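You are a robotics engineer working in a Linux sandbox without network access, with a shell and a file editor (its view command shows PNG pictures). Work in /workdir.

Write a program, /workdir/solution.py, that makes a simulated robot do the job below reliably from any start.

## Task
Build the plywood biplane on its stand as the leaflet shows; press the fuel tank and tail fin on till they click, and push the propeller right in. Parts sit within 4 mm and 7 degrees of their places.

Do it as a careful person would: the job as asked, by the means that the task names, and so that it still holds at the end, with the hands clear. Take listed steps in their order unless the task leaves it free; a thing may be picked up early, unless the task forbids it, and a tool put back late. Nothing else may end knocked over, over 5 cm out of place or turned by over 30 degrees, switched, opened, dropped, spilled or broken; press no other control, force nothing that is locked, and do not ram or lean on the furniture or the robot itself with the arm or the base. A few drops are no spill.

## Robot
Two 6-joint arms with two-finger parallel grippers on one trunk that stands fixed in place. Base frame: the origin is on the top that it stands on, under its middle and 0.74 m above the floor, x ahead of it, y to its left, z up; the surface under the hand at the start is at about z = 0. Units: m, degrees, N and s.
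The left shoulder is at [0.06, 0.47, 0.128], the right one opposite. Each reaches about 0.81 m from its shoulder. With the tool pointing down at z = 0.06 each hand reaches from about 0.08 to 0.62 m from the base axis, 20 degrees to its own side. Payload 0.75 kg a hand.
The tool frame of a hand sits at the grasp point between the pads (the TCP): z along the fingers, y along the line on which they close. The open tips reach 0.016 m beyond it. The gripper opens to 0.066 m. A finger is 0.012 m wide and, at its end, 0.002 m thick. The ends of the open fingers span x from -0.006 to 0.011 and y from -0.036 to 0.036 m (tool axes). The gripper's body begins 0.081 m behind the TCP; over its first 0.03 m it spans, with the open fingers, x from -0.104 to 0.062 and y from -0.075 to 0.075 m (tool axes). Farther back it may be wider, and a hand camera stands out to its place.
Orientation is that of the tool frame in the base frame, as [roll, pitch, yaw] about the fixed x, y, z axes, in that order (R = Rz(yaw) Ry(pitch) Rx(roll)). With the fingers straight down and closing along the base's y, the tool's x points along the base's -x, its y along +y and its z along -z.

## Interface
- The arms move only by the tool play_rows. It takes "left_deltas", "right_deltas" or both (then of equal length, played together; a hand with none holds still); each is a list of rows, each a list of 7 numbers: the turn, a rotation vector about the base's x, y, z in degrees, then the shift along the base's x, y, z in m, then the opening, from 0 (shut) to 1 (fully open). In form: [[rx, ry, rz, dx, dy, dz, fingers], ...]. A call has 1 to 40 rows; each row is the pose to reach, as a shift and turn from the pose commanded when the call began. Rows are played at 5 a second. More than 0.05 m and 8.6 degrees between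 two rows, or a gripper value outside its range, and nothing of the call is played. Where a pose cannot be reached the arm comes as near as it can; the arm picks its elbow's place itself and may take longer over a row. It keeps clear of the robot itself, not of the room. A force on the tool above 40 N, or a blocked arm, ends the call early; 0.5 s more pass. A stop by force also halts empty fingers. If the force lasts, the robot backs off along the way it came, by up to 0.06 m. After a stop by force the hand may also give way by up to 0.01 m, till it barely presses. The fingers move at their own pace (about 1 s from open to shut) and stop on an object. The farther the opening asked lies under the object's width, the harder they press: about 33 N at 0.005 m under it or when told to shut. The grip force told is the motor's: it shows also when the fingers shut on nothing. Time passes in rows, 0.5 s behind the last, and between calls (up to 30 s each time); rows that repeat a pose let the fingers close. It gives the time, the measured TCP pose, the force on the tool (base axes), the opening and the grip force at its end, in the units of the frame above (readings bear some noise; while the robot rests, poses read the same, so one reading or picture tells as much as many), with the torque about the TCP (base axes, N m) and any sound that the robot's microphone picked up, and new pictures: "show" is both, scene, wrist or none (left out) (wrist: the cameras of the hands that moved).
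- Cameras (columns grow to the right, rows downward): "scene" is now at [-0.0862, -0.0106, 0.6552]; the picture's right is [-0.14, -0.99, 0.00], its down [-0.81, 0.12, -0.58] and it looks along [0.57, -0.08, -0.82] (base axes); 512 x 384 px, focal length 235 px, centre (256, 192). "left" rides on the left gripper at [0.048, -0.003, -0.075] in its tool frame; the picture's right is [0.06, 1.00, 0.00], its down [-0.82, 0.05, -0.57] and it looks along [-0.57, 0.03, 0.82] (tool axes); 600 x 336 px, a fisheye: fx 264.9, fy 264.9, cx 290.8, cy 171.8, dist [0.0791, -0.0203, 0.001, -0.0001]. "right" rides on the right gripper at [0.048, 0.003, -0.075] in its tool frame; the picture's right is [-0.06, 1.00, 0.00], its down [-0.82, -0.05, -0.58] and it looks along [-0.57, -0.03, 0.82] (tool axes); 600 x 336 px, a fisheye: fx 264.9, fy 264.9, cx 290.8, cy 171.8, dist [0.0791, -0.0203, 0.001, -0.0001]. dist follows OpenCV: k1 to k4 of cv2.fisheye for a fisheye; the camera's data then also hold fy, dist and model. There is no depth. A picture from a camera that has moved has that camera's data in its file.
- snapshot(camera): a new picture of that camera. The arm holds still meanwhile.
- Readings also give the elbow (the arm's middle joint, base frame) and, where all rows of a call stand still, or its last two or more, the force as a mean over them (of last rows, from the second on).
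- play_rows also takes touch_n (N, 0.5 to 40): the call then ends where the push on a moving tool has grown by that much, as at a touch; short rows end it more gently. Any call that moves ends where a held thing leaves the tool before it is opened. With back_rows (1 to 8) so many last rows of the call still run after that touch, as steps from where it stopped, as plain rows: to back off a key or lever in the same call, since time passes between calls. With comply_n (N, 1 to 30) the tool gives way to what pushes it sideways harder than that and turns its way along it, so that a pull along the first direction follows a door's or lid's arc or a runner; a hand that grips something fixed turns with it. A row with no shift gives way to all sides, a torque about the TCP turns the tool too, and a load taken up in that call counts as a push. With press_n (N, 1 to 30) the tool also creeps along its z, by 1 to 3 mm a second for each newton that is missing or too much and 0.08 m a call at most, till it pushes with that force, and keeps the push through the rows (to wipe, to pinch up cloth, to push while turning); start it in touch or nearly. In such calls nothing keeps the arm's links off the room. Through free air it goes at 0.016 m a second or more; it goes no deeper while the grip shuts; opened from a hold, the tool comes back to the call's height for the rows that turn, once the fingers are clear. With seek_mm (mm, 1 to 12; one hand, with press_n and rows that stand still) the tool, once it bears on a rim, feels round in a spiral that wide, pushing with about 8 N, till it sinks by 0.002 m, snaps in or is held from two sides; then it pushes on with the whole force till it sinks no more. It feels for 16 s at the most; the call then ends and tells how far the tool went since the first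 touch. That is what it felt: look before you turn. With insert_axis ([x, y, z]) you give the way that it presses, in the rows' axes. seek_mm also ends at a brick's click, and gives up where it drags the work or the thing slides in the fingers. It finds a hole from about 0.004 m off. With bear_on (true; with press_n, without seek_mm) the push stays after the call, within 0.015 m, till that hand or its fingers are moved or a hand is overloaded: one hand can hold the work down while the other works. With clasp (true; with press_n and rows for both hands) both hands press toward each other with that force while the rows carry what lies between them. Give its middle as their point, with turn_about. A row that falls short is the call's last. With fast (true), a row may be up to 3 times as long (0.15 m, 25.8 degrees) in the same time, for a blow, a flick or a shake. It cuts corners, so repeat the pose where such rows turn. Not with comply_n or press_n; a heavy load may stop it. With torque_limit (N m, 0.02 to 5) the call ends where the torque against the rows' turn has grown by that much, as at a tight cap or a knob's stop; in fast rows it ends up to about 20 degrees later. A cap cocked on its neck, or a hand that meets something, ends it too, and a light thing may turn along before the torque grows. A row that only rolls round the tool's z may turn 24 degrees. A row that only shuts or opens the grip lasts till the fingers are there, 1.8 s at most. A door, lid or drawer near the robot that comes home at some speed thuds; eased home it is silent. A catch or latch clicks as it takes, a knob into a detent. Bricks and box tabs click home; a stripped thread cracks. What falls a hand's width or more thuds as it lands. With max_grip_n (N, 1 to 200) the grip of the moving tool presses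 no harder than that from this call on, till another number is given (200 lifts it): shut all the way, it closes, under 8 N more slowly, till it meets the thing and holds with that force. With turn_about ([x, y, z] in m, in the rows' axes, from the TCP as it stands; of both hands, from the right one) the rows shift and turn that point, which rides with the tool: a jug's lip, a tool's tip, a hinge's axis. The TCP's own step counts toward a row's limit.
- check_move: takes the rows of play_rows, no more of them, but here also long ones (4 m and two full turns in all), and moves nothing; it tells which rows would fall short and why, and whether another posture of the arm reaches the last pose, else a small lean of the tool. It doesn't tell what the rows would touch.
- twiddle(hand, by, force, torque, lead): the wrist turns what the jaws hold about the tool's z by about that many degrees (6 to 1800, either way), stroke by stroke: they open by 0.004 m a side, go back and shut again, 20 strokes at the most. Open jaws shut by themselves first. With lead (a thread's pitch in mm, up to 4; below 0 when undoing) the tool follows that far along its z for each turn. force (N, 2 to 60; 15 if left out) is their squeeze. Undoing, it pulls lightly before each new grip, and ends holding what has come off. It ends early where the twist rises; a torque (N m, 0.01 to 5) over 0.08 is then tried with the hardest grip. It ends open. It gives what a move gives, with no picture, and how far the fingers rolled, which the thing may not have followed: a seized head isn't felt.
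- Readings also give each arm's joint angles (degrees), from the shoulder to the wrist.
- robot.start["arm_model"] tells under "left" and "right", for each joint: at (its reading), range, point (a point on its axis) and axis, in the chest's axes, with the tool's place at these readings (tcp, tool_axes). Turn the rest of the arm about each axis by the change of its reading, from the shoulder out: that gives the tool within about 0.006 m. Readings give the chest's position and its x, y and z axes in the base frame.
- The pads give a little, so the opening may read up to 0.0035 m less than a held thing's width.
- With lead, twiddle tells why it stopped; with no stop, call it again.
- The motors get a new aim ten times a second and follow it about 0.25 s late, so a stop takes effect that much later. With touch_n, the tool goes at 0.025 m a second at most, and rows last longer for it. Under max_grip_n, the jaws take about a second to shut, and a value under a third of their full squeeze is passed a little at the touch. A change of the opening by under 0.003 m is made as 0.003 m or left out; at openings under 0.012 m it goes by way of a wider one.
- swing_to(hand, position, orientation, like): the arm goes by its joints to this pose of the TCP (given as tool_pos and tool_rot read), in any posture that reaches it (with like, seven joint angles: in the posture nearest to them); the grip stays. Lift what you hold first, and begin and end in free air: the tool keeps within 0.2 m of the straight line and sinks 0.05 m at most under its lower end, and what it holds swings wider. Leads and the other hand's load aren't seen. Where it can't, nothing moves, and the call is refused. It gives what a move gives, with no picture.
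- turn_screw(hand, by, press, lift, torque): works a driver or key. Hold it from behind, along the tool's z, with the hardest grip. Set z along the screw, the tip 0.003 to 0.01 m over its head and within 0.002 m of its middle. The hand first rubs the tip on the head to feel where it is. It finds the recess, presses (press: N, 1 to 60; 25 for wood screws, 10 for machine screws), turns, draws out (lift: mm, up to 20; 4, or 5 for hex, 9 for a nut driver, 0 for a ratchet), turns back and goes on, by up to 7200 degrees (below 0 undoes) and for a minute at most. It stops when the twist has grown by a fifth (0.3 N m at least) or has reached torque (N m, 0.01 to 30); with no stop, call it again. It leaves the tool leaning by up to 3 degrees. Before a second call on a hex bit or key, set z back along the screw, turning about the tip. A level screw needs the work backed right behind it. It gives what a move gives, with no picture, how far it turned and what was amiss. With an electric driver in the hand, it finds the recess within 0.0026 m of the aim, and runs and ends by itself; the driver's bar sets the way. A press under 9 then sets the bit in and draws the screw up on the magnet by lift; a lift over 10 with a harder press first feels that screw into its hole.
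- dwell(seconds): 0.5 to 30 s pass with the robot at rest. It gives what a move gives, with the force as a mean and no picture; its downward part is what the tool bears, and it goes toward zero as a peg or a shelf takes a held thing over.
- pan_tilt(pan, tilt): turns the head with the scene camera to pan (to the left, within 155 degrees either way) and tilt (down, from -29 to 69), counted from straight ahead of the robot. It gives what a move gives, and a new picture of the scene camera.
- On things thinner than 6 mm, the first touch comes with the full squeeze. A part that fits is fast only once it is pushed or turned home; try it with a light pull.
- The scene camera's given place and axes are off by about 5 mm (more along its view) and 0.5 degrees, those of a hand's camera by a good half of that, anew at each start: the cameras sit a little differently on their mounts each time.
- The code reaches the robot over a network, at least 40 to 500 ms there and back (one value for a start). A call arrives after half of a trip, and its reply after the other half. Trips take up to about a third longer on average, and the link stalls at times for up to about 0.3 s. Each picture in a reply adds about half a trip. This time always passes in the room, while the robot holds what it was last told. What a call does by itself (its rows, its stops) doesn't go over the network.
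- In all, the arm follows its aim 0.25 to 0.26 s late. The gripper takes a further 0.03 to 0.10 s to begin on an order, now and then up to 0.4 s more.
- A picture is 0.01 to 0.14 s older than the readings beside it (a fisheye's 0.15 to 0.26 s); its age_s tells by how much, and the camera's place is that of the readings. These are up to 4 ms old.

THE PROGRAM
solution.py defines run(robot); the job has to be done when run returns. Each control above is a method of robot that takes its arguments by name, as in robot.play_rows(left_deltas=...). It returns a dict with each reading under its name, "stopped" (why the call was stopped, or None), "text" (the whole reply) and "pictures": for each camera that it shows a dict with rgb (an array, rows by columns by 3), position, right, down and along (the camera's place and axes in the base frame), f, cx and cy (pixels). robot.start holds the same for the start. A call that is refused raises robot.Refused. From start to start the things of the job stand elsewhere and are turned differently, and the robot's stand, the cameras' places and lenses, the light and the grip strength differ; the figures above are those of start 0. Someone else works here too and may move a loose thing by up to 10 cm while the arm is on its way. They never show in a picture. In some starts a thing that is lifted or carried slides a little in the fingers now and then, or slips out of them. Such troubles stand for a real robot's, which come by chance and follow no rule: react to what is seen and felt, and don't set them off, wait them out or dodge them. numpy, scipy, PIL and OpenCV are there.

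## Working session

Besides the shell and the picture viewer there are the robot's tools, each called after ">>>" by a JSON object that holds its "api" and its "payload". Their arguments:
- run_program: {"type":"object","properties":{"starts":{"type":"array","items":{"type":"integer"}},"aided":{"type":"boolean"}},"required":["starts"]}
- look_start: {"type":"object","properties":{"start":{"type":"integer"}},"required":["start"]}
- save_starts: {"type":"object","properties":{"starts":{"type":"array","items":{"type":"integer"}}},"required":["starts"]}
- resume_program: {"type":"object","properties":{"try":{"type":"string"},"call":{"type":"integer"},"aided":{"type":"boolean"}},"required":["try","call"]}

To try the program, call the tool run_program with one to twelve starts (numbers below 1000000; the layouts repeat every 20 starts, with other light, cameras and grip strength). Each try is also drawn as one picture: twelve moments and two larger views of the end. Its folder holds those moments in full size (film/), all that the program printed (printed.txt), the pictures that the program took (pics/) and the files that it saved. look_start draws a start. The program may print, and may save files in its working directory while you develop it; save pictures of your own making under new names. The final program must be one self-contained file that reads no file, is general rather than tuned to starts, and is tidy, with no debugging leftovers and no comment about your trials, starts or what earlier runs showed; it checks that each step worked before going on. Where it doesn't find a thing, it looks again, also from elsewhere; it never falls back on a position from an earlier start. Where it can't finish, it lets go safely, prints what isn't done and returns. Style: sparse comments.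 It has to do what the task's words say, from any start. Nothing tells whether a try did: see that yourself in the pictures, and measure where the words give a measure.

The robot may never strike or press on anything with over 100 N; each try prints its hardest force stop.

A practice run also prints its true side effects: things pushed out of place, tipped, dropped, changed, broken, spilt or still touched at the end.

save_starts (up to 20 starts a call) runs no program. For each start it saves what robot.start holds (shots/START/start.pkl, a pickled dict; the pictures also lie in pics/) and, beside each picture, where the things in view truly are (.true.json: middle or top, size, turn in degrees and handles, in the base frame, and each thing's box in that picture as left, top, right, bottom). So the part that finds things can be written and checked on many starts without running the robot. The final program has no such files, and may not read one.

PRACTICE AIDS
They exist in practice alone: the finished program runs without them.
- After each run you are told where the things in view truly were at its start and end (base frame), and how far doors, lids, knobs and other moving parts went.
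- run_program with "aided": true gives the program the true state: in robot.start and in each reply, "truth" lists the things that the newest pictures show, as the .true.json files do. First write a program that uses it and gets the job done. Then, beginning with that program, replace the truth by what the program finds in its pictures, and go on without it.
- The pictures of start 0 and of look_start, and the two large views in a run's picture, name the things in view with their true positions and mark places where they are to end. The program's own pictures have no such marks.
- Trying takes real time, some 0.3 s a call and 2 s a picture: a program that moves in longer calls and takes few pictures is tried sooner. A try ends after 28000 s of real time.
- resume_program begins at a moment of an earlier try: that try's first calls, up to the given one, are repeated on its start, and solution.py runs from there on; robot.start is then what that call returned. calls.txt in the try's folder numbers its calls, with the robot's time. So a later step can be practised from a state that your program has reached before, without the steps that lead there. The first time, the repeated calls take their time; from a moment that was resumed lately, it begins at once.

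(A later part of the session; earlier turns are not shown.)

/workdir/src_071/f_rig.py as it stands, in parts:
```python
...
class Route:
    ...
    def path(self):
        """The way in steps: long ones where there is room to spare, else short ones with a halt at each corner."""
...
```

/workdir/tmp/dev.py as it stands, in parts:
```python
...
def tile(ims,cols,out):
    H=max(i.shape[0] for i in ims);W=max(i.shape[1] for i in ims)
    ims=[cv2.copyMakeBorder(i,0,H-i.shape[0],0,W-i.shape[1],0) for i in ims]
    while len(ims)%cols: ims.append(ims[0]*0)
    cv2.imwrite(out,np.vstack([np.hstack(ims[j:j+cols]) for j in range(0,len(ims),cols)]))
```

```bash
cd /workdir; sed -n 1,400p src/i_job.py
```

```text
from h_find import *
# ---------------------------------------------------------------- the job

LOOSENESS = spread(np.array([.2, .2, .3]), np.array([.5, 1.1, .6]))


class Fitting:
    """Joins a held part to its bearer: one corner of the joint goes in first and feels for the walls.

    A stage is the corner's place (x, y and height in mm from the joint's entry), the tilt and the push (N).
    """

    def __init__(self, job, arm, thing, corner):
        self.job, self.rig, self.arm, self.thing, self.part, self.corner = job, job.rig, arm, thing, PARTS[thing.name], corner
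        self.axes, self.tip = self.part.mouth[:3, :3], apply(self.part.mouth, np.r_[corner * self.part.size / 2, 0])
        self.inward, self.depth = corner * (1 if self.part.male else -1), self.part.depth / MM
        self.stage, self.entered, self.fixed, self.grasp = np.r_[self.place(), 0, 0, 0, 0], False, None, thing.T
        # The stand slides under a firm push from the front, and the lower wing dips under a strut.
        self.firmness, self.give = (.35, 20 * DEG) if thing is job.propeller else (1, 10 * DEG)
        self.lean, self.dip = (1.25 if corner[0] * thing.place[0, 3] > 0 else .8, 1.5) if thing in job.struts else (1, 0)

    def tool(self, stage):
        goal = self.job.goal(self.thing, self.entered) if self.fixed is None else self.fixed
        shift = self.axes @ (stage[:3] * MM + self.part.depth * Z)
        return goal @ pose(p=shift) @ tilted(self.part, self.corner, stage[3] * self.lean) @ inv(self.thing.T)

    def place(self):
        return ((apply(inv(self.job.goal(self.thing)) @ self.thing.pose(), self.tip) - self.tip) @ self.axes - self.part.depth * Z) / MM

    def go(self, place, tilt, push=(0, 0, 0), rows=8, tail=4):
        stage = np.r_[place, tilt, push]
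        stages = np.linspace(self.stage, stage, rows + 1)[1:]
        pushes = self.firmness * stages[:, 4:] @ (self.job.goal(self.thing)[:3, :3] @ self.axes).T
        self.rig.follow(self.arm, [self.tool(s) for s in stages], apply(self.thing.T, self.tip), pushes, tail)
        self.stage = stage

    def line(self):
        """The x and y along which the part slides. Seen from above, the shaft may seem too high or low while it is in its hole."""
        return self.place()[:2] * (self.thing is self.job.propeller)

    def drift(self):
        """How far the bearer has already given way in the direction in which the corner feels."""
        nominal = inv(self.job.goal(self.thing)) @ self.job.stand.pose() @ self.thing.place
        return (self.tip - apply(nominal, self.tip)) @ self.axes[:, :2] @ self.inward / MM

    def push(self, force, rows=8, tail=4):
        self.go(np.r_[self.line(), -self.depth], 0, -force * Z, rows, tail)

    def look(self, touched=True):
        bearer = self.job.bearer(self.thing)
        self.job.watch(self.arm, self.thing, touched, bearer)
        if not bearer.seen and self.job.backing(self.job.stand) < .5:
            raise Trouble('the %s is not where it should be' % bearer.name)
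        if norm(between(self.grasp, self.thing.T)[3:]) > self.give:
            raise Trouble('the %s has turned in the fingers' % self.thing.name)
        place = self.place()
        self.thing.sunk = -place[2] > .4 * self.depth and abs(place[:2]).max() < 4
        return place

    def astray(self):
        """Whether the propeller's shaft is beside the hole, or is prising the nose up."""
        return self.thing is self.job.propeller and (abs(self.place()[:2]).max() > 5 or self.job.askew())

    def hover(self):
        rig, arm, aside = self.rig, self.arm, -2.6 * self.inward
        self.stage = np.r_[aside, 14, 1, 0, 0, 0]
        if norm(self.place()) > 40:
            rig.travel(arm, self.tool(self.stage + [0, 0, 20, 0, 0, 0, 0]))
            self.look(False)
        rig.glide(arm, self.tool(self.stage), tail=4)
        self.look(False)
        self.stage[2] = 4
        for _ in range(3):
            rig.settle(arm, self.tool(self.stage), MM, apply(self.thing.T, self.tip), 1)
            if abs(self.look(False)[:2] - aside).max() < 1.3:
                break

    def enter(self):
        self.hover()
        if self.dip:
            self.fixed = self.job.goal(self.thing)
        self.go(np.r_[self.stage[:2], -.5 - self.dip], 1, -2 * Z)
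        beyond, (likely, sure) = np.full(2, .6), (2, 2) if self.thing is self.job.propeller else (2.3, 3.4)
        for rows in (12, 6, 6, 6):
            self.go(np.r_[beyond * self.inward, -1 - self.dip], 1, np.r_[.2 * self.inward, -2], rows)
            place = self.look()
            short = -place[:2] * self.inward
            if -place[2] > (likely if short.max() < .7 else sure) or short.min() < -2 or self.job.askew():
                break
            beyond += np.clip(short + .8, 0, 2)
        self.stage[:3], self.fixed = place, None
        return -place[2] > (0 if abs(place[:2]).max() < 1.15 else likely - .1) and not self.astray()

    def slide(self):
        self.go(np.r_[(self.stage[:2] + self.line()) / 2, self.stage[2] - .5], 0, np.r_[.1 * self.inward, -2], rows=10)
        height = self.look()[2] + self.depth
        self.entered = True
        if self.thing is self.job.upper_wing and height < self.depth - 1:
            # Lifted clear, the struts stand upright again.
            self.go([0, 0, 10 - self.depth], 0, rows=5, tail=8)
            self.look()
            self.go([0, 0, 5 - self.depth], 0, -Z, rows=6, tail=6)
            return self.look()[2] + self.depth < 9
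        for force in (2.5,) if self.dip else (2.5, 4, 6):
            if height < (3.3 if self.thing.name in SNAPPING else 1) or height > self.depth - 1 or self.astray():
                break
            self.stage[2] = height - self.depth
            self.push(force, 6 + int(height), 6)
            height = self.look()[2] + self.depth
        return height < (10 if self.thing is self.job.propeller else min(4, self.depth / 2))

    def withdraw(self):
        """Draws the part out; if its bearer comes along, puts both back."""
        self.thing.sunk = False
        self.go(np.r_[self.line(), 10], 0, rows=10 - int(self.place()[2]) // 2)
        if self.look()[2] > .7:
            return True
        self.entered = True
        self.push(2.5, 20, 6)
        return False

    def finish(self):
        job, thing = self.job, self.thing
        if thing.name in SNAPPING and self.place()[2] + self.depth < 5 and not job.askew():
            for force in (11, 17):
                if not job.clicked(thing):
                    self.push(force)
            self.push(1)
        if thing is job.propeller:
            self.push(2.5)
        else:
            self.rig.glide(self.arm, self.arm.pose(), tail=6)
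        job.leave(thing)
        job.release(self.arm)
        job.watch(self.arm, thing, True, job.bearer(thing))


class Job(Finder):
    def __init__(self, robot):
        super().__init__(Rig(robot))
        self.done, self.tried, self.attempt = [], [], 0
        _, self.lower_wing, self.fuselage, *self.struts, self.upper_wing, self.tank, _, self.fin, self.propeller = self.parts
        self.stand.place = pose()
        for thing in self.parts:
            thing.place, thing.clicks, thing.misses = PARTS[thing.name].place.copy(), np.inf, 0
            thing.stuck = thing.sunk = False
        self.struts[1].place[0, 3] *= -1

    def bearer(self, thing):
        return next(t for t in [self.stand] + self.parts if t.name == PARTS[thing.name].on)

    def goal(self, thing, upright=False):
        """Where a part belongs: on its bearer as that stands, or as it would stand if nothing tilted it."""
        bearer = self.lower_wing if upright and thing is self.upper_wing else self.bearer(thing)
        T = bearer.pose()
        if upright and bearer is not self.stand:
            mouth = PARTS[bearer.name].mouth
            G = self.goal(bearer, True) @ mouth
            T = G @ pose(rz(rotvec((inv(G) @ T @ mouth)[:3, :3])[2])) @ inv(mouth)
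        return T @ inv(bearer.place) @ thing.place

    def planner(self, thing):
        return Planner(self.rig, thing, self.goal(thing))

    def foresee(self, thing, shift=0 * Z):
        """A planner for the time when the parts before this one are in their places."""
        k, S = self.parts.index(thing), shifted(self.stand.pose(), shift)
        obstacles = self.world.bodies(*self.parts[:k + 1], *self.rig.arms) + [(p.shape, S @ p.place) for p in self.parts[:k]]
        return Planner(self.rig, thing, S @ thing.place, obstacles)

    def misfit(self, thing):
        """How far a part's joint is aside, short of home and turned; the propeller's spin is told apart."""
        mouth = PARTS[thing.name].mouth
        d = between(pose(), inv(self.goal(thing) @ mouth) @ thing.pose() @ mouth)
        return norm(d[:2]), d[2], norm(d[3:5] if thing is self.propeller else d[3:]), abs(d[5])

    def offset(self, thing, point=None):
        """How far a point of a part, its middle if none is given, is from its place, in the stand's axes."""
        point = thing.shape.mid if point is None else point
        return apply(inv(self.stand.pose()) @ thing.pose(), point) - apply(thing.place, point)

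    def askew(self):
        """Whether the fuselage is lifted in its joint, or its tail swung to the edge of the post."""
        tail, joint = self.offset(self.fuselage, np.array([(0, 68, 20), (0, -29, 0)]) * MM)
        return self.tank in self.done and (abs(tail[0]) > 7.5 * MM or joint[2] > 3.3 * MM)

    def joined(self, thing):
        aside, short, turned, _ = self.misfit(thing)
        return aside < 4 * MM and -4 * MM < short < PARTS[thing.name].depth - MM and turned < 12 * DEG

    def home(self, thing, tolerance, angle=5 * DEG):
        return thing.seen and self.joined(thing) and self.misfit(thing)[1] < tolerance and self.misfit(thing)[2] < angle

    @staticmethod
    def leans(thing, angle):
        return thing.pose()[2, 2] < np.cos(angle)

    def clicked(self, thing):
        return thing.name in SNAPPING and self.rig.clicks > thing.clicks

    def shaken(self):
        self.stand.loosen(spread(np.array([1, 1, .01]), np.array([.02, .02, .5])))
        for thing in self.done:
            thing.relax(inv(thing.parent.place) @ thing.place, LOOSENESS, .7)

    def watch(self, arm, thing, touched=False, *others):
        """Looks at a part in the hand, or about to be, and at the model."""
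        if touched:
            self.shaken()
        if thing is arm.held:
            if arm.empty():
                raise Trouble('the %s has slipped out' % thing.name)
            thing.loosen(spread(.3, .6) if touched else spread(.1, .2), arm.pose() @ pose(p=PAD))
        self.rig.look(arm, thing, self.stand, *others)
        if not thing.seen:
            raise Trouble('the %s is not where it should be' % thing.name)

    # ------------------------------------------------------------ handling

    @staticmethod
    def hold(arm):
        """The grip that a hand truly has."""
        return Grip(inv(arm.held.T), arm.grip.width, arm.grip.cost)

    def reach(self, arm, thing, grip, where):
        """Puts the open fingers round a part; where() gives its pose as each look corrects it."""
        rig = self.rig
        self.tried.append((arm, grip))
        if thing.parent not in rig.arms:
            rig.park(rig.other(arm))
        rig.fingers(arm, grip.opening)
        rig.travel(arm, backed(where() @ grip.T, .05))
        self.watch(arm, thing)
        rig.glide(arm, backed(where() @ grip.T, .024), tail=4)
        self.watch(arm, thing)
        rig.settle(arm, where() @ grip.T if thing.parent else grounded(thing.name, where(), grip, 0), 1.2 * MM, tries=2)

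    def take(self, arm, thing, grip):
        self.reach(arm, thing, grip, thing.pose)
        self.rig.fingers(arm, 0)
        if abs(arm.width + 1.5 * MM - grip.width) > (3.5 + grip.askew / 4) * MM:
            thing.found = thing.parent is not None or self.attempt % 2 == 0
            raise Trouble('the fingers did not close on the %s' % thing.name)
        thing.attach(arm)
        thing.loosen(*thing.doubt())
        thing.loosen(spread(1.5, 2 + X * grip.askew * .6), arm.pose() @ pose(p=PAD))
        arm.held, arm.grip, thing.stuck, thing.sunk = thing, grip, False, False
        self.world.constrain(about(-apply(thing.pose() @ grip.T, PAD))[:3].T.dot(arm.pose()[:3, 1])[None] @ (thing.jacobian() - arm.jacobian()),
                             -apply(thing.T @ grip.T, PAD)[1:2], np.eye(1) * (.4 * MM) ** 2)

    def choose(self, thing, to_fit=True):
        """The arm and grip to pick a part up with. One that lies in a corner, or is missed again and again, is dragged out first."""
        loose = thing.parent is None and apply(thing.pose(), thing.shape.corners)[:, 2].min() < .035
        thing.misses += 1
        if loose and thing.misses % 4 == 0:
            self.drag(thing)
        for tight in (False, False, True):
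            planner = self.planner(thing)
            picks = planner.picks(tight, self.tried)
            if picks:
                plan = to_fit and planner.plan(picks)[1]
                return plan[0][:2] if plan else picks[0][1:]
            if loose and not tight:
                self.drag(thing)
        pinches = planner.pinches()
        if not pinches:
            raise Trouble('no way to pick the %s up' % thing.name)
        return pinches[self.attempt % len(pinches)]

    def drag(self, thing):
        """Slides and turns a loose part to where there is more room round it, if there is such a place."""
        T, planner, skin = thing.pose(), self.planner(thing), thing.shape.skin
        others, length = planner.obstacles + FIXTURES, np.ptp(skin, axis=0).argmax()
        thirds = np.array_split(skin[skin[:, length].argsort()], 3)

        def room(way, limit, up=0., bodies=others + GUARDS):
            return gap([(thing.shape, shifted(nudged(T, way), up * Z))], bodies, limit)

        def cramp(way):
            beside = sum(min(shape.nearest(apply(inv(B) @ nudged(T, way), third), .04) for shape, B in others + GUARDS) for third in thirds)
            return .15 * norm(way * [1, 1, 1, .1, .1, .1]) - min(beside, room(way, .1, .06), room(way, .1, .12))

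        ways = [np.zeros(6)] + [np.r_[rz(heading * DEG) @ X * distance, spin * DEG * Z]
                                for heading in range(0, 360, 20) for distance in (.02, .05, .08) for spin in (0, -7, 7)]
        pinches, least = planner.pinches(), room(ways[0], .004, 0, others) - 3.5 * MM
        for way in itertools.takewhile(np.any, sorted(ways, key=cramp)):
            if all(room(share * way, .004, 0, others) >= least for share in np.linspace(0, 1, 10)):
                if self.tow(planner, pinches, way) if pinches else self.rake(thing, unit(T[:3, length] * [1, 1, 0]), way):
                    thing.found = False
                    return self.search_at(thing, apply(nudged(T, way), thing.shape.mid), []) or self.search(thing)

    def tow(self, planner, pinches, way):
        """Slides a part along in one of these rough grips, if a hand can go that way."""
        rig, thing, T = self.rig, planner.thing, planner.thing.pose()
        for arm, grip in pinches:
            path = [shifted(nudged(T, share * way) @ grip.T, 2 * MM * Z) for share in np.linspace(0, 1, 6)]
            if strain(arm, path) < np.inf and planner.cramp(arm, path, grip.opening, MM) < np.inf:
                self.reach(arm, thing, grip, thing.pose)
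                rig.fingers(arm, 0)
                rig.glide(arm, shifted(nudged(T, way) @ inv(T) @ arm.pose(), 2 * MM * Z))
                self.release(arm)
                return True
        return False

    def rake(self, thing, axis, way):
        """Slides a part along under the fingertips, open along the axis, if a hand can go that way."""
        T, width = thing.pose(), 24 * MM
        top = np.r_[thing.centre()[:2], apply(T, thing.shape.corners)[:, 2].max()]
        arm, tool, tip = self.poking(top, [axis], width, nudged(T, way) @ inv(T))

        def target(height=0., share=0.):
            return shifted(nudged(thing.pose(), share * way) @ inv(T) @ tool, height * Z)

        if arm:
            self.approach(arm, thing, target, tip, width)
            rows = range(40)
            path = [target(0, share) for share in np.interp(rows, (7, 32), (0, 1))]
            self.rig.follow(arm, path, tip, np.outer(np.interp(rows, (0, 7, 35, 39), (0, 4, 4, 0)), -Z), 0)
            self.rig.glide(arm, target(.03, 1))
        return bool(arm)

    def pick(self, thing, to_fit=True):
        arm, grip = self.choose(thing, to_fit)
        self.take(arm, thing, grip)
        self.retreat(arm)
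        self.watch(arm, thing)
        thing.misses = 0

    def release(self, arm):
        arm.held = None
        self.rig.fingers(arm, arm.width + 13 * MM)
        self.rig.glide(arm, backed(arm.pose(), .04))

    def way_up(self, arm):
        """Straight up, unless something overhangs what the hand holds."""
        others, load = self.world.bodies(arm, arm.held), (arm.held.shape, arm.held.T)

        def room(way, distances=(.005, .01, .02, .03, .04)):
            return min(self.rig.room(arm, ik(arm.side, shifted(arm.pose(), d * way)), others, .002, load=load) for d in distances)

        slanted = [unit(rz(angle * DEG) @ X + rise * Z) for rise in (1, .3) for angle in range(0, 360, 45)]
        return Z if room(Z, (.018, .03, .04)) > -MM else max([Z] + slanted, key=room)

    def retreat(self, arm):
        """Draws a hand, with what it holds, back from what is near."""
        rig, thing = self.rig, arm.held
        if thing:
            off, out = self.offset(thing), PARTS[thing.name].out
            way = self.goal(thing)[:3, :3] @ out if norm(np.cross(off, out)) < .015 and abs(off @ out) < .03 else self.way_up(arm)
            return rig.glide(arm, shifted(arm.pose(), .04 * way))
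        if arm.opening == 0 and arm.width > 2 * MM:
            rig.fingers(arm, arm.width + 13 * MM)
        if rig.room(arm, arm.q + arm.bias, self.world.bodies(arm), .02) < .015:
            rig.glide(arm, backed(arm.pose(), .04))

    def leave(self, thing):
        """Notes that a part is left on its joint, down which it may slide."""
        short, part = self.misfit(thing)[1], PARTS[thing.name]
        thing.attach(self.bearer(thing))
        thing.T = shifted(thing.T, -max(short, 0) / 2 * part.out * part.out[2] - min(short, 0) * part.out)
        thing.loosen(spread(.4 + Z * (1 + abs(short) / MM / 2), 1.5 + Z * 5 * (thing is self.propeller)), thing.pose() @ part.mouth)

    def put_down(self, arm):
        """Lays a held part on a free spot of the table, turned so that it can be fitted from there."""
        rig, thing, options = self.rig, arm.held, []
        others, R, planner = self.world.bodies(arm, thing), thing.pose()[:3, :3], self.foresee(thing)
        shunned = np.array([apply(self.stand.pose(), self.upper_wing.place[:3, 3]), *SHOULDER.values()])[:, :2]

        def effort(T):
            crowding = 40 * np.maximum([.18, .24, .24] - norm(shunned - apply(T, thing.shape.mid)[:2], axis=1), 0).sum()
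            return strain(arm, [T @ inv(thing.T)]) + 2 * (T @ inv(thing.T))[2, 2] + crowding + 2 * norm(between(thing.pose(), T)[:3])

        def free(T, margin):
            return (effort(T) < np.inf and gap([(thing.shape, T)], others + FIXTURES, margin) >= margin
                    and rig.room(arm, ik(arm.side, T @ inv(thing.T)), others, .002, arm.width + .013) > 0)

        def prospect(T):
            planner.start = T
            return min(planner.plan(planner.picks(False))[0], 20)

        for margin in (.04, .015):
            for up, yaw in itertools.product([*rests(thing.name), R[2]], range(0, 360, 30)) if not options else ():
                level = rz(yaw * DEG) @ upright(R @ up) @ R
                heights = thing.shape.corners @ level[2]
                risk = 100 * np.ptp(heights) + 20 * (np.ptp(heights) > .04 or all(up @ rest < .99 for rest in rests(thing.name)))
                spots = [pose(level, (x, y, 2 * MM - heights.min())) for x in np.arange(.12, .46, .055) for y in np.arange(-.33, .34, .055)]
                options += [(effort(T) + risk, T) for T in itertools.islice((T for T in sorted(spots, key=effort) if free(T, margin)), 1)]
        if not options:
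            raise Trouble('no place to lay the %s down' % thing.name)
        T = min(sorted(options, key=lambda o: o[0])[:10], key=lambda o: o[0] + prospect(o[1]))[1] @ inv(thing.T)
        rig.travel(arm, shifted(T, .03 * Z))
        rig.glide(arm, T, tail=6)
        thing.attach(None)
        thing.loosen(spread(3, 5))
        self.release(arm)

    def move_aside(self, thing):
        if thing.parent not in self.rig.arms:
            self.locate(thing)
            self.pick(thing, False)
```

```bash
cd /workdir; sed -n 400,780p src/i_job.py
```

```text
            self.pick(thing, False)
        self.put_down(thing.parent)
        self.locate(thing)

    def make_room(self, margin):
        """Moves loose parts aside that the growing model would put out of reach if it came nearer by the margin."""
        for thing in self.parts[len(self.done) + 1:]:
            way = (thing.centre() - self.stand.centre()) * [1, 1, 0]
            if thing.found and thing.parent is None and norm(way) < .25 and not self.foresee(thing, margin * unit(way)).picks(False):
                self.venture(self.move_aside, thing)

    def fetch(self, thing):
        """Gets a part into the hand that can fit it."""
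        rig = self.rig
        for _ in range(5):
            if thing.parent not in rig.arms:
                self.pick(thing)
            giver = thing.parent
            plan = self.planner(thing).plan([(0, giver, self.hold(giver))])[1]
            if not plan:
                self.move_aside(thing)
            elif len(plan) == 1:
                return giver
            else:
                arm, grip, meeting = plan[1]
                rig.travel(giver, meeting @ inv(thing.T))
                self.watch(giver, thing)
                self.take(arm, thing, grip)
                rig.glide(giver, giver.pose(), tail=6)
                self.release(giver)
                rig.park(giver)
                self.watch(arm, thing)
        raise Trouble('no grip to fit the %s with' % thing.name)

    # ------------------------------------------------------------ building

    def seat(self, arm, thing):
        thing.attach(arm, inv(self.planner(thing).best_seating(arm, self.hold(arm))[1]))
        used = []
        for _ in range(5):
            corners = self.planner(thing).corners(arm, self.hold(arm), self.goal(thing))
            if not corners or self.askew():
                break
            fittings = [(cost + 20 * used.count(tuple(corner)), Fitting(self, arm, thing, corner)) for cost, corner in corners]
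            fitting = min(fittings, key=lambda f: f[0] + max(f[1].drift() - 2.5, 0))[1]
            used.append(tuple(fitting.corner))
            if fitting.enter() and fitting.slide() or not fitting.withdraw():
                return fitting.finish()
        raise Trouble('the %s does not go on' % thing.name)

    def poking(self, point, axes, width, move=pose()):
        """An arm, and a pose in which its fingertips, open along one of the axes, can press down on a point and move on from there."""
        options, obstacles, steps = [], self.world.bodies(self.propeller, *self.rig.arms), (pose(p=.004 * Z), pose(p=.03 * Z), shifted(move, .004 * Z))
        for arm, axis, sign, lean in itertools.product(self.rig.arms, axes, (1, -1), range(-45, 46, 15)):
            approach = turn(axis * lean * DEG) @ -Z
            R = np.c_[np.cross(axis * sign, approach), axis * sign, approach]
            tip = np.array([4 - 4.9 * np.sign(round(R[2, 0], 2)), 0, 16]) * MM
            T = pose(R, point - R @ tip)
            options.append((strain(arm, [step @ T for step in steps]) + abs(lean) / 15, arm, T, tip))
        for cost, arm, T, tip in sorted(options, key=lambda o: o[0]):
            if cost < np.inf and all(self.rig.room(arm, ik(arm.side, step @ T), obstacles, .004, width) > .002 for step in steps):
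                return arm, T, tip
        return None, None, None

    def approach(self, arm, thing, target, tip, width):
        """Brings the fingertips to rest just above their target on a part."""
        rig = self.rig
        rig.park(rig.other(arm))
        rig.travel(arm, target(.03))
        self.watch(arm, thing, True)
        rig.fingers(arm, width)
        rig.glide(arm, target(.008), tail=4)
        rig.look(arm, thing)
        rig.settle(arm, target(.003), MM, tip, 2)

    def press(self, thing, forces):
        """Presses a part down with the fingertips, harder each time, till it clicks."""
        rig, (point, axes, width) = self.rig, PARTS[thing.name].spot
        point, wide = np.array(point) * MM, width and max(width, 16) * MM
        arm, T, tip = self.poking(apply(thing.pose(), point), [self.stand.pose()[:3, :3] @ axis for axis in axes], wide)

        def target(height=0.):
            return shifted(T, apply(thing.pose(), point) - apply(T, tip) + height * Z)

        if not arm:
            raise Trouble('no way to press on the %s' % thing.name)
        self.approach(arm, thing, target, tip, wide)
        rig.fingers(arm, width * MM)
        for before, force in zip([0, *forces], forces):
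            rig.follow(arm, [target()] * 8, tip, np.outer(np.linspace(before, force, 8), -Z), 4)
            if self.clicked(thing):
                break
        rig.follow(arm, [target()] * 8, tip, np.outer(np.linspace(force, 0, 8), -Z), 0)
        rig.fingers(arm, wide)
        rig.glide(arm, target(.03))
        self.shaken()
        self.leave(thing)
        self.inspect(thing, self.bearer(thing))

    def bed_down(self, thing):
        if not self.home(thing, 1.5 * MM) or self.leans(thing, 5 * DEG):
            self.inspect(thing, self.bearer(thing))
        if thing.seen and self.joined(thing) and not self.home(thing, 1.5 * MM):
            self.press(thing, (6,))
        return self.home(thing, 2.3 * MM)

    def snap_on(self, thing):
        for forces in ((12, 19, 26), (22, 27)):
            if not self.clicked(thing) and thing.seen and self.joined(thing):
                if self.askew():
                    raise Trouble('the model is askew')
                self.press(thing, forces)
        if thing is self.tank and not self.clicked(thing) and self.home(thing, 2 * MM):
            # Right down without a click, it is upside down.
            thing.attach(thing.parent, PARTS['tank'].alike[1])
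        return self.clicked(thing)

    def secure(self, thing):
        """Presses a part on again if one has been heard to come undone."""
        if self.rig.clicks < len(SNAPPING):
            thing.clicks = self.rig.clicks
            self.inspect(thing, self.fuselage)
            self.press(thing, (12, 19, 26))

    def face(self, propeller):
        """Looks at the nose from the front; any touch may have spun the blades."""
        visited = []
        propeller.loosen(spread(0, 8 * Z), propeller.pose() @ PARTS['propeller'].mouth)
        while not visited or len(visited) < 3 and not propeller.seen:
            self.inspect(propeller, self.fuselage, visited=visited, side=-self.stand.pose()[:3, 1])

    def level_blades(self, propeller):
        """Lowers a fingertip on each blade till they stay level."""
        for _ in range(4):
            self.face(propeller)
            if not propeller.seen or self.misfit(propeller)[3] < 4 * DEG:
                break
            self.press(propeller, (.3,))

    def trim(self, propeller):
        """Levels the blades, and pushes the propeller in again if that has drawn it out."""
        for _ in range(3):
            self.venture(self.level_blades, propeller)
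            if self.home(propeller, 1.6 * MM, 7 * DEG):
                break
            self.done.remove(propeller)
            self.persist(self.fit, propeller)

    def push_in(self, thing):
        """Grips the propeller again where it sits till it is right in."""
        for tries_left in (2, 1, 0):
            self.face(thing)
            if not (tries_left and thing.seen and self.joined(thing)) or self.home(thing, 1.2 * MM):
                return self.home(thing, 2.3 * MM, 7 * DEG)
            arm, grip = self.choose(thing)
            self.take(arm, thing, grip)
            self.watch(arm, thing, True, self.fuselage)
            fitting = Fitting(self, arm, thing, CORNERS[0])
            self.rig.glide(arm, fitting.tool(fitting.stage), speed=.008)
            fitting.push(2.5)
            fitting.look()
            fitting.finish()

    def fit(self, thing):
        if thing.parent in self.rig.arms:
            self.regain(thing)
        if self.askew():
            self.true_up(self.fuselage)
        if not self.clicked(thing):
            if thing.parent not in self.rig.arms:
                self.locate(thing)
            if thing.parent is not self.bearer(thing) or thing.stuck or not self.joined(thing):
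                self.seat(self.fetch(thing), thing)
        if not (self.snap_on if thing.name in SNAPPING else self.push_in if thing is self.propeller else self.bed_down)(thing):
            thing.stuck = True
            raise Trouble('the %s is not home' % thing.name)
        thing.relax(inv(thing.parent.place) @ thing.place, LOOSENESS, .5)
        self.done.append(thing)

    def level(self, fuselage):
        """Presses the fuselage down if a strut has tipped the wing under it."""
        if abs((inv(self.stand.pose()) @ self.lower_wing.pose())[2, 0]) > np.sin(2.5 * DEG):
            self.press(fuselage, (6,))

    def centre(self, thing, among):
        """Nearly shuts the fingers, in one of these grips, round the place where a part belongs."""
        for _, arm, grip in self.planner(thing).picks(False, self.tried, among)[:1]:
            self.reach(arm, thing, grip, lambda: self.stand.pose() @ thing.place)
            self.rig.fingers(arm, grip.width + 1.2 * MM)
            self.release(arm)

    def reseat(self):
        """Lifts the model by its tank till the struts stand free, and lowers it squarely."""
        rig, tank = self.rig, self.tank
        arm, grip = self.choose(tank, False)
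        self.reach(arm, tank, grip, tank.pose)
        rig.fingers(arm, 0)
        T = self.stand.pose() @ tank.place @ inv(tank.pose()) @ arm.pose()
        rig.glide(arm, shifted(T, 8.5 * MM * Z), speed=.005, tail=10)
        rig.follow(arm, [shifted(T, h * MM * Z) for h in np.linspace(8, 0, 20)], pushes=np.outer(np.geomspace(.3, 3, 20), -Z))
        rig.glide(arm, arm.pose(), tail=6)
        self.release(arm)
        for thing in self.done:
            thing.relax(inv(thing.parent.place) @ thing.place, 2 * LOOSENESS, .3)

    def true_up(self, fuselage):
        """Sets the model square on its stand where the play of the joints has added up."""
        for tries_left in (5, 4, 3, 2, 1, 0):
            self.shaken()
            fuselage.loosen(spread(.5, 1))
            visited = []
            for _ in range(2):
                self.inspect(self.stand, fuselage, self.upper_wing, distance=.26, visited=visited)
            if self.fin in self.done:
                self.inspect(self.fin, fuselage)
            if tries_left and (self.askew() or max(norm(self.offset(self.tank)), *(abs(self.offset(t)[2]) for t in self.done)) > 2 * MM):
                self.reseat()
            elif not tries_left or self.fin not in self.done:
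                break
            elif abs(self.offset(self.fin)[0]) > 2.2 * MM:
                self.centre(self.fin, [grip for grip in grips('fin') if grip.width < 7 * MM])
            elif max(abs(self.offset(strut)[1]) for strut in self.struts) > 2.2 * MM:
                middle = [grip for grip in grips('upper wing') if norm(apply(grip.T, PAD)) < 2.5 * MM]
                self.centre(self.upper_wing, [Grip(shifted(grip.T, x * X), grip.width, 0) for grip in middle for x in (-.092, .092)])
            else:
                break

    def audit(self, thing):
        """Strikes a fitted part off the list if no look finds it in its place."""
        visited = []
        while not (self.home(thing, 3 * MM, 7 * DEG) and thing.fit.support > .6):
            if len(visited) == 3:
                return self.done.remove(thing)
            self.inspect(thing, self.bearer(thing), visited=visited)

    def take_stock(self):
        """Audits all fitted parts, and returns those that are gone from the model."""
        gone = []
        for thing in self.done[::-1]:
            self.persist(self.audit, thing)
            gone += [thing] * (thing not in self.done and not thing.seen)
        for thing in gone:
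            thing.found = False
        return gone

    def add(self, thing):
        """Fits the next part, with what has to be done before and after it."""
        if thing in self.struts and self.upper_wing in self.done:
            self.done.remove(self.upper_wing)
            self.persist(self.move_aside, self.upper_wing)
        if thing in (self.lower_wing, self.upper_wing):
            self.make_room(.015 * (thing is self.lower_wing))
        thing.clicks = self.rig.clicks
        self.persist(self.fit, thing)
        if thing in self.struts:
            self.venture(self.level, self.fuselage)
        if thing is self.fin and self.leans(thing, 2.5 * DEG):
            self.venture(self.true_up, self.fuselage)
        if thing in (*self.struts, self.upper_wing):
            for strut in [t for t in self.struts if t in self.done]:
                self.persist(self.audit, strut)

    def build(self):
        for _ in range(2 * len(self.parts)):
            thing = next((t for t in self.parts if t not in self.done), None)
            if thing is None:
                break
            try:
                self.add(thing)
            except Trouble:
                # A model that has fallen apart is built anew, unless parts of it have clicked together.
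                self.persist(self.let_go, thing)
                gone = self.take_stock()
                if not gone or self.rig.clicks:
                    raise
                for part in gone[::-1]:
                    self.persist(self.search, part, 3)
        for _ in range(2):
            if len(self.done) == len(self.parts):
                self.venture(self.true_up, self.fuselage)
                for thing in self.fin, self.tank:
                    self.venture(self.secure, thing)
                self.trim(self.propeller)
            self.take_stock()
            # Levelling the blades may have swung the tail aside again.
            if abs(self.offset(self.fin)[0]) < 2.7 * MM:
                break

    # ------------------------------------------------------------ mishaps

    def persist(self, action, thing, attempts=10):
        self.tried = []
        for self.attempt in range(attempts):
            try:
                if self.attempt:
                    self.recover(thing)
                return action(thing)
            except (Trouble, self.rig.robot.Refused, ValueError, cv2.error) as trouble:
                print(trouble)
        raise Trouble('giving up on the %s' % thing.name)

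    def venture(self, action, thing):
        """Tries a step that the job may do without."""
        try:
            self.persist(action, thing, 4)
        except Trouble:
            self.persist(self.let_go, thing)

    def recover(self, thing):
        """Finds out what the hands still hold, and gets them clear."""
        rig = self.rig
        rig.call('dwell', seconds=1)
        for name in HOLDERS:
            self.furniture[name].loosen(*self.furniture[name].doubt())
        # A part that sits in its joint is let go of: pulling on it might lift the model.
        seated = self.clicked(thing) or thing.sunk and thing.parent in rig.arms
        holders = [arm for arm in rig.arms if arm.held and not arm.empty() and not seated]
        for arm in rig.arms:
            arm.held = thing if arm in holders and (arm is thing.parent or thing.parent not in holders) else None
            if arm.held and arm is not thing.parent:
                thing.attach(arm)
        freed = thing.parent in rig.arms and not holders
        if freed and (seated or self.joined(thing)):
            rig.glide(thing.parent, thing.parent.pose(), tail=6)
            self.leave(thing)
            if not self.joined(thing):
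                thing.relax(inv(thing.parent.place) @ thing.place, 9 * LOOSENESS, 0)
        elif freed:
            self.lose(thing)
        for arm in sorted(rig.arms, key=lambda arm: arm.held is not None):
            if arm.held is None or rig.room(arm, arm.q + arm.bias, self.world.bodies(arm, thing), .03, load=(thing.shape, thing.T)) < .03:
                self.retreat(arm)
        if holders or freed and thing.found:
            self.look_over()

    def lose(self, thing):
        """Notes that a part has dropped. Over its place, the upper wing may have come to lie on the struts."""
        aside, short, *_ = self.misfit(thing)
        thing.attach(None)
        thing.found = thing is self.upper_wing and aside < .05
        if thing.found:
            thing.T = shifted(thing.T, (PARTS[thing.name].depth - short) * Z)
            thing.loosen(spread(np.array([15, 15, 4]), 8))

    def regain(self, thing):
        """Sees how a part lies in the hand; if that isn't plain, or after several mishaps, lays it down."""
        arm = thing.parent
        thing.loosen(*thing.doubt())
        self.rig.look(arm, thing)
        if self.attempt % 3 == 0 or not thing.seen or thing.fit.support < .75:
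            self.put_down(arm)

    def let_go(self, thing):
        if not self.attempt:
            self.recover(thing)
        if thing.parent in self.rig.arms:
            self.put_down(thing.parent)

    def wind_up(self):
        """Lays down what is still held and takes the hands away."""
        for thing in self.parts:
            if thing.parent in self.rig.arms:
                with contextlib.suppress(Trouble):
                    self.persist(self.let_go, thing, 3)
        with contextlib.suppress(Trouble):
            self.persist(lambda _: self.clear_view(), self.propeller, 3)


def run(robot):
    job = Job(robot)
    try:
        job.persist(lambda _: job.survey(), job.parts[0], 3)
        job.build()
    except Trouble as trouble:
        print(trouble)
    job.wind_up()
    missing = [thing.name for thing in job.parts if thing not in job.done or norm(job.offset(thing)) > 4 * MM]
    missing += ['a click'] * (job.rig.clicks < len(SNAPPING))
    print('Not done: ' + ', '.join(missing) if missing else 'The biplane is built.')
```

```bash
cd /workdir; ls runs/072_start502/pics | grep png | awk -F_ '$1>=290 && $1<=460' | tr '\n' ' '; cat tmp/v.py
```

```text
291_left.png 293_left.png 296_left.png 298_left.png 305_left.png 307_left.png 309_left.png 311_left.png 313_left.png 318_scene.png 319_left.png 321_left.png 323_left.png 327_scene.png 328_left.png 330_left.png 332_left.png 336_scene.png 337_left.png 346_left.png 348_scene.png 350_left.png 354_right.png 358_left.png 361_left.png 366_left.png 369_left.png 371_left.png 375_scene.png 376_left.png 378_left.png 380_left.png 382_left.png 385_left.png 387_left.png 389_left.png 393_scene.png 394_left.png 399_scene.png 402_left.png 404_left.png 407_left.png 409_left.png 415_left.png 421_scene.png 424_left.png 426_scene.png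 428_left.png 431_right.png 435_left.png 437_left.png 447_scene.png 450_left.png 453_right.png 457_left.png 459_left.png # tile overlays: v.py RUN n n n ... [cCOLS] [sSCALE]
import os,sys,cv2,numpy as np,glob; sys.path.insert(0,'/workdir/tmp')
from dev import tile
run=sorted(glob.glob('/workdir/runs/'+sys.argv[1]+'*'))[0] if not sys.argv[1].startswith('/') else sys.argv[1]; A=sys.argv[2:]
A=[a if not a.isdigit() else str(min((int(f[:-4]) for f in os.listdir(run+'/ov')),key=lambda n:abs(n-int(a)+.1))) for a in A]
o={a[0]:a[1:] for a in A if not a[0].isdigit()}; sc=float(o.get('s',.7)); ims=[cv2.imread(f'{run}/ov/{a}.jpg') for a in A if a[0].isdigit()]
if 'z' in o: x,y,w,h=map(int,o['z'].split(',')); ims=[i[y:y+h,x:x+w] for i in ims]
tile([cv2.resize(i,None,fx=sc,fy=sc,interpolation=cv2.INTER_AREA if sc<1 else cv2.INTER_CUBIC) for i in ims],int(o.get('c',2)),'/workdir/tmp/o.png')
```

```bash
cd /workdir; cat > tmp/vp.py <<'EOF'
import sys,cv2,glob,numpy as np
sys.path.insert(0,'/workdir/tmp')
from dev import tile
run=sys.argv[1]; A=sys.argv[2:]
o={a[0]:a[1:] for a in A if not a[0].isdigit()}; sc=float(o.get('s',.8))
ims=[]
for a in A:
    if a[0].isdigit():
        f=glob.glob(f'/workdir/runs/{run}/pics/{int(a):03d}_*.png')[0]; i=cv2.imread(f); i=cv2.resize(i,(600,336)); cv2.putText(i,f.split('/')[-1],(5,20),0,.7,(0,0,255),2); ims.append(cv2.resize(i,None,fx=sc,fy=sc,interpolation=cv2.INTER_AREA))
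tile(ims,int(o.get('c',3)),'/workdir/tmp/o.png')
EOF
python3 tmp/vp.py 072_start502 296 298 305 307 309 311 313 319 321 323 328 330 c3 s0.9
```

```text
(no output)
```

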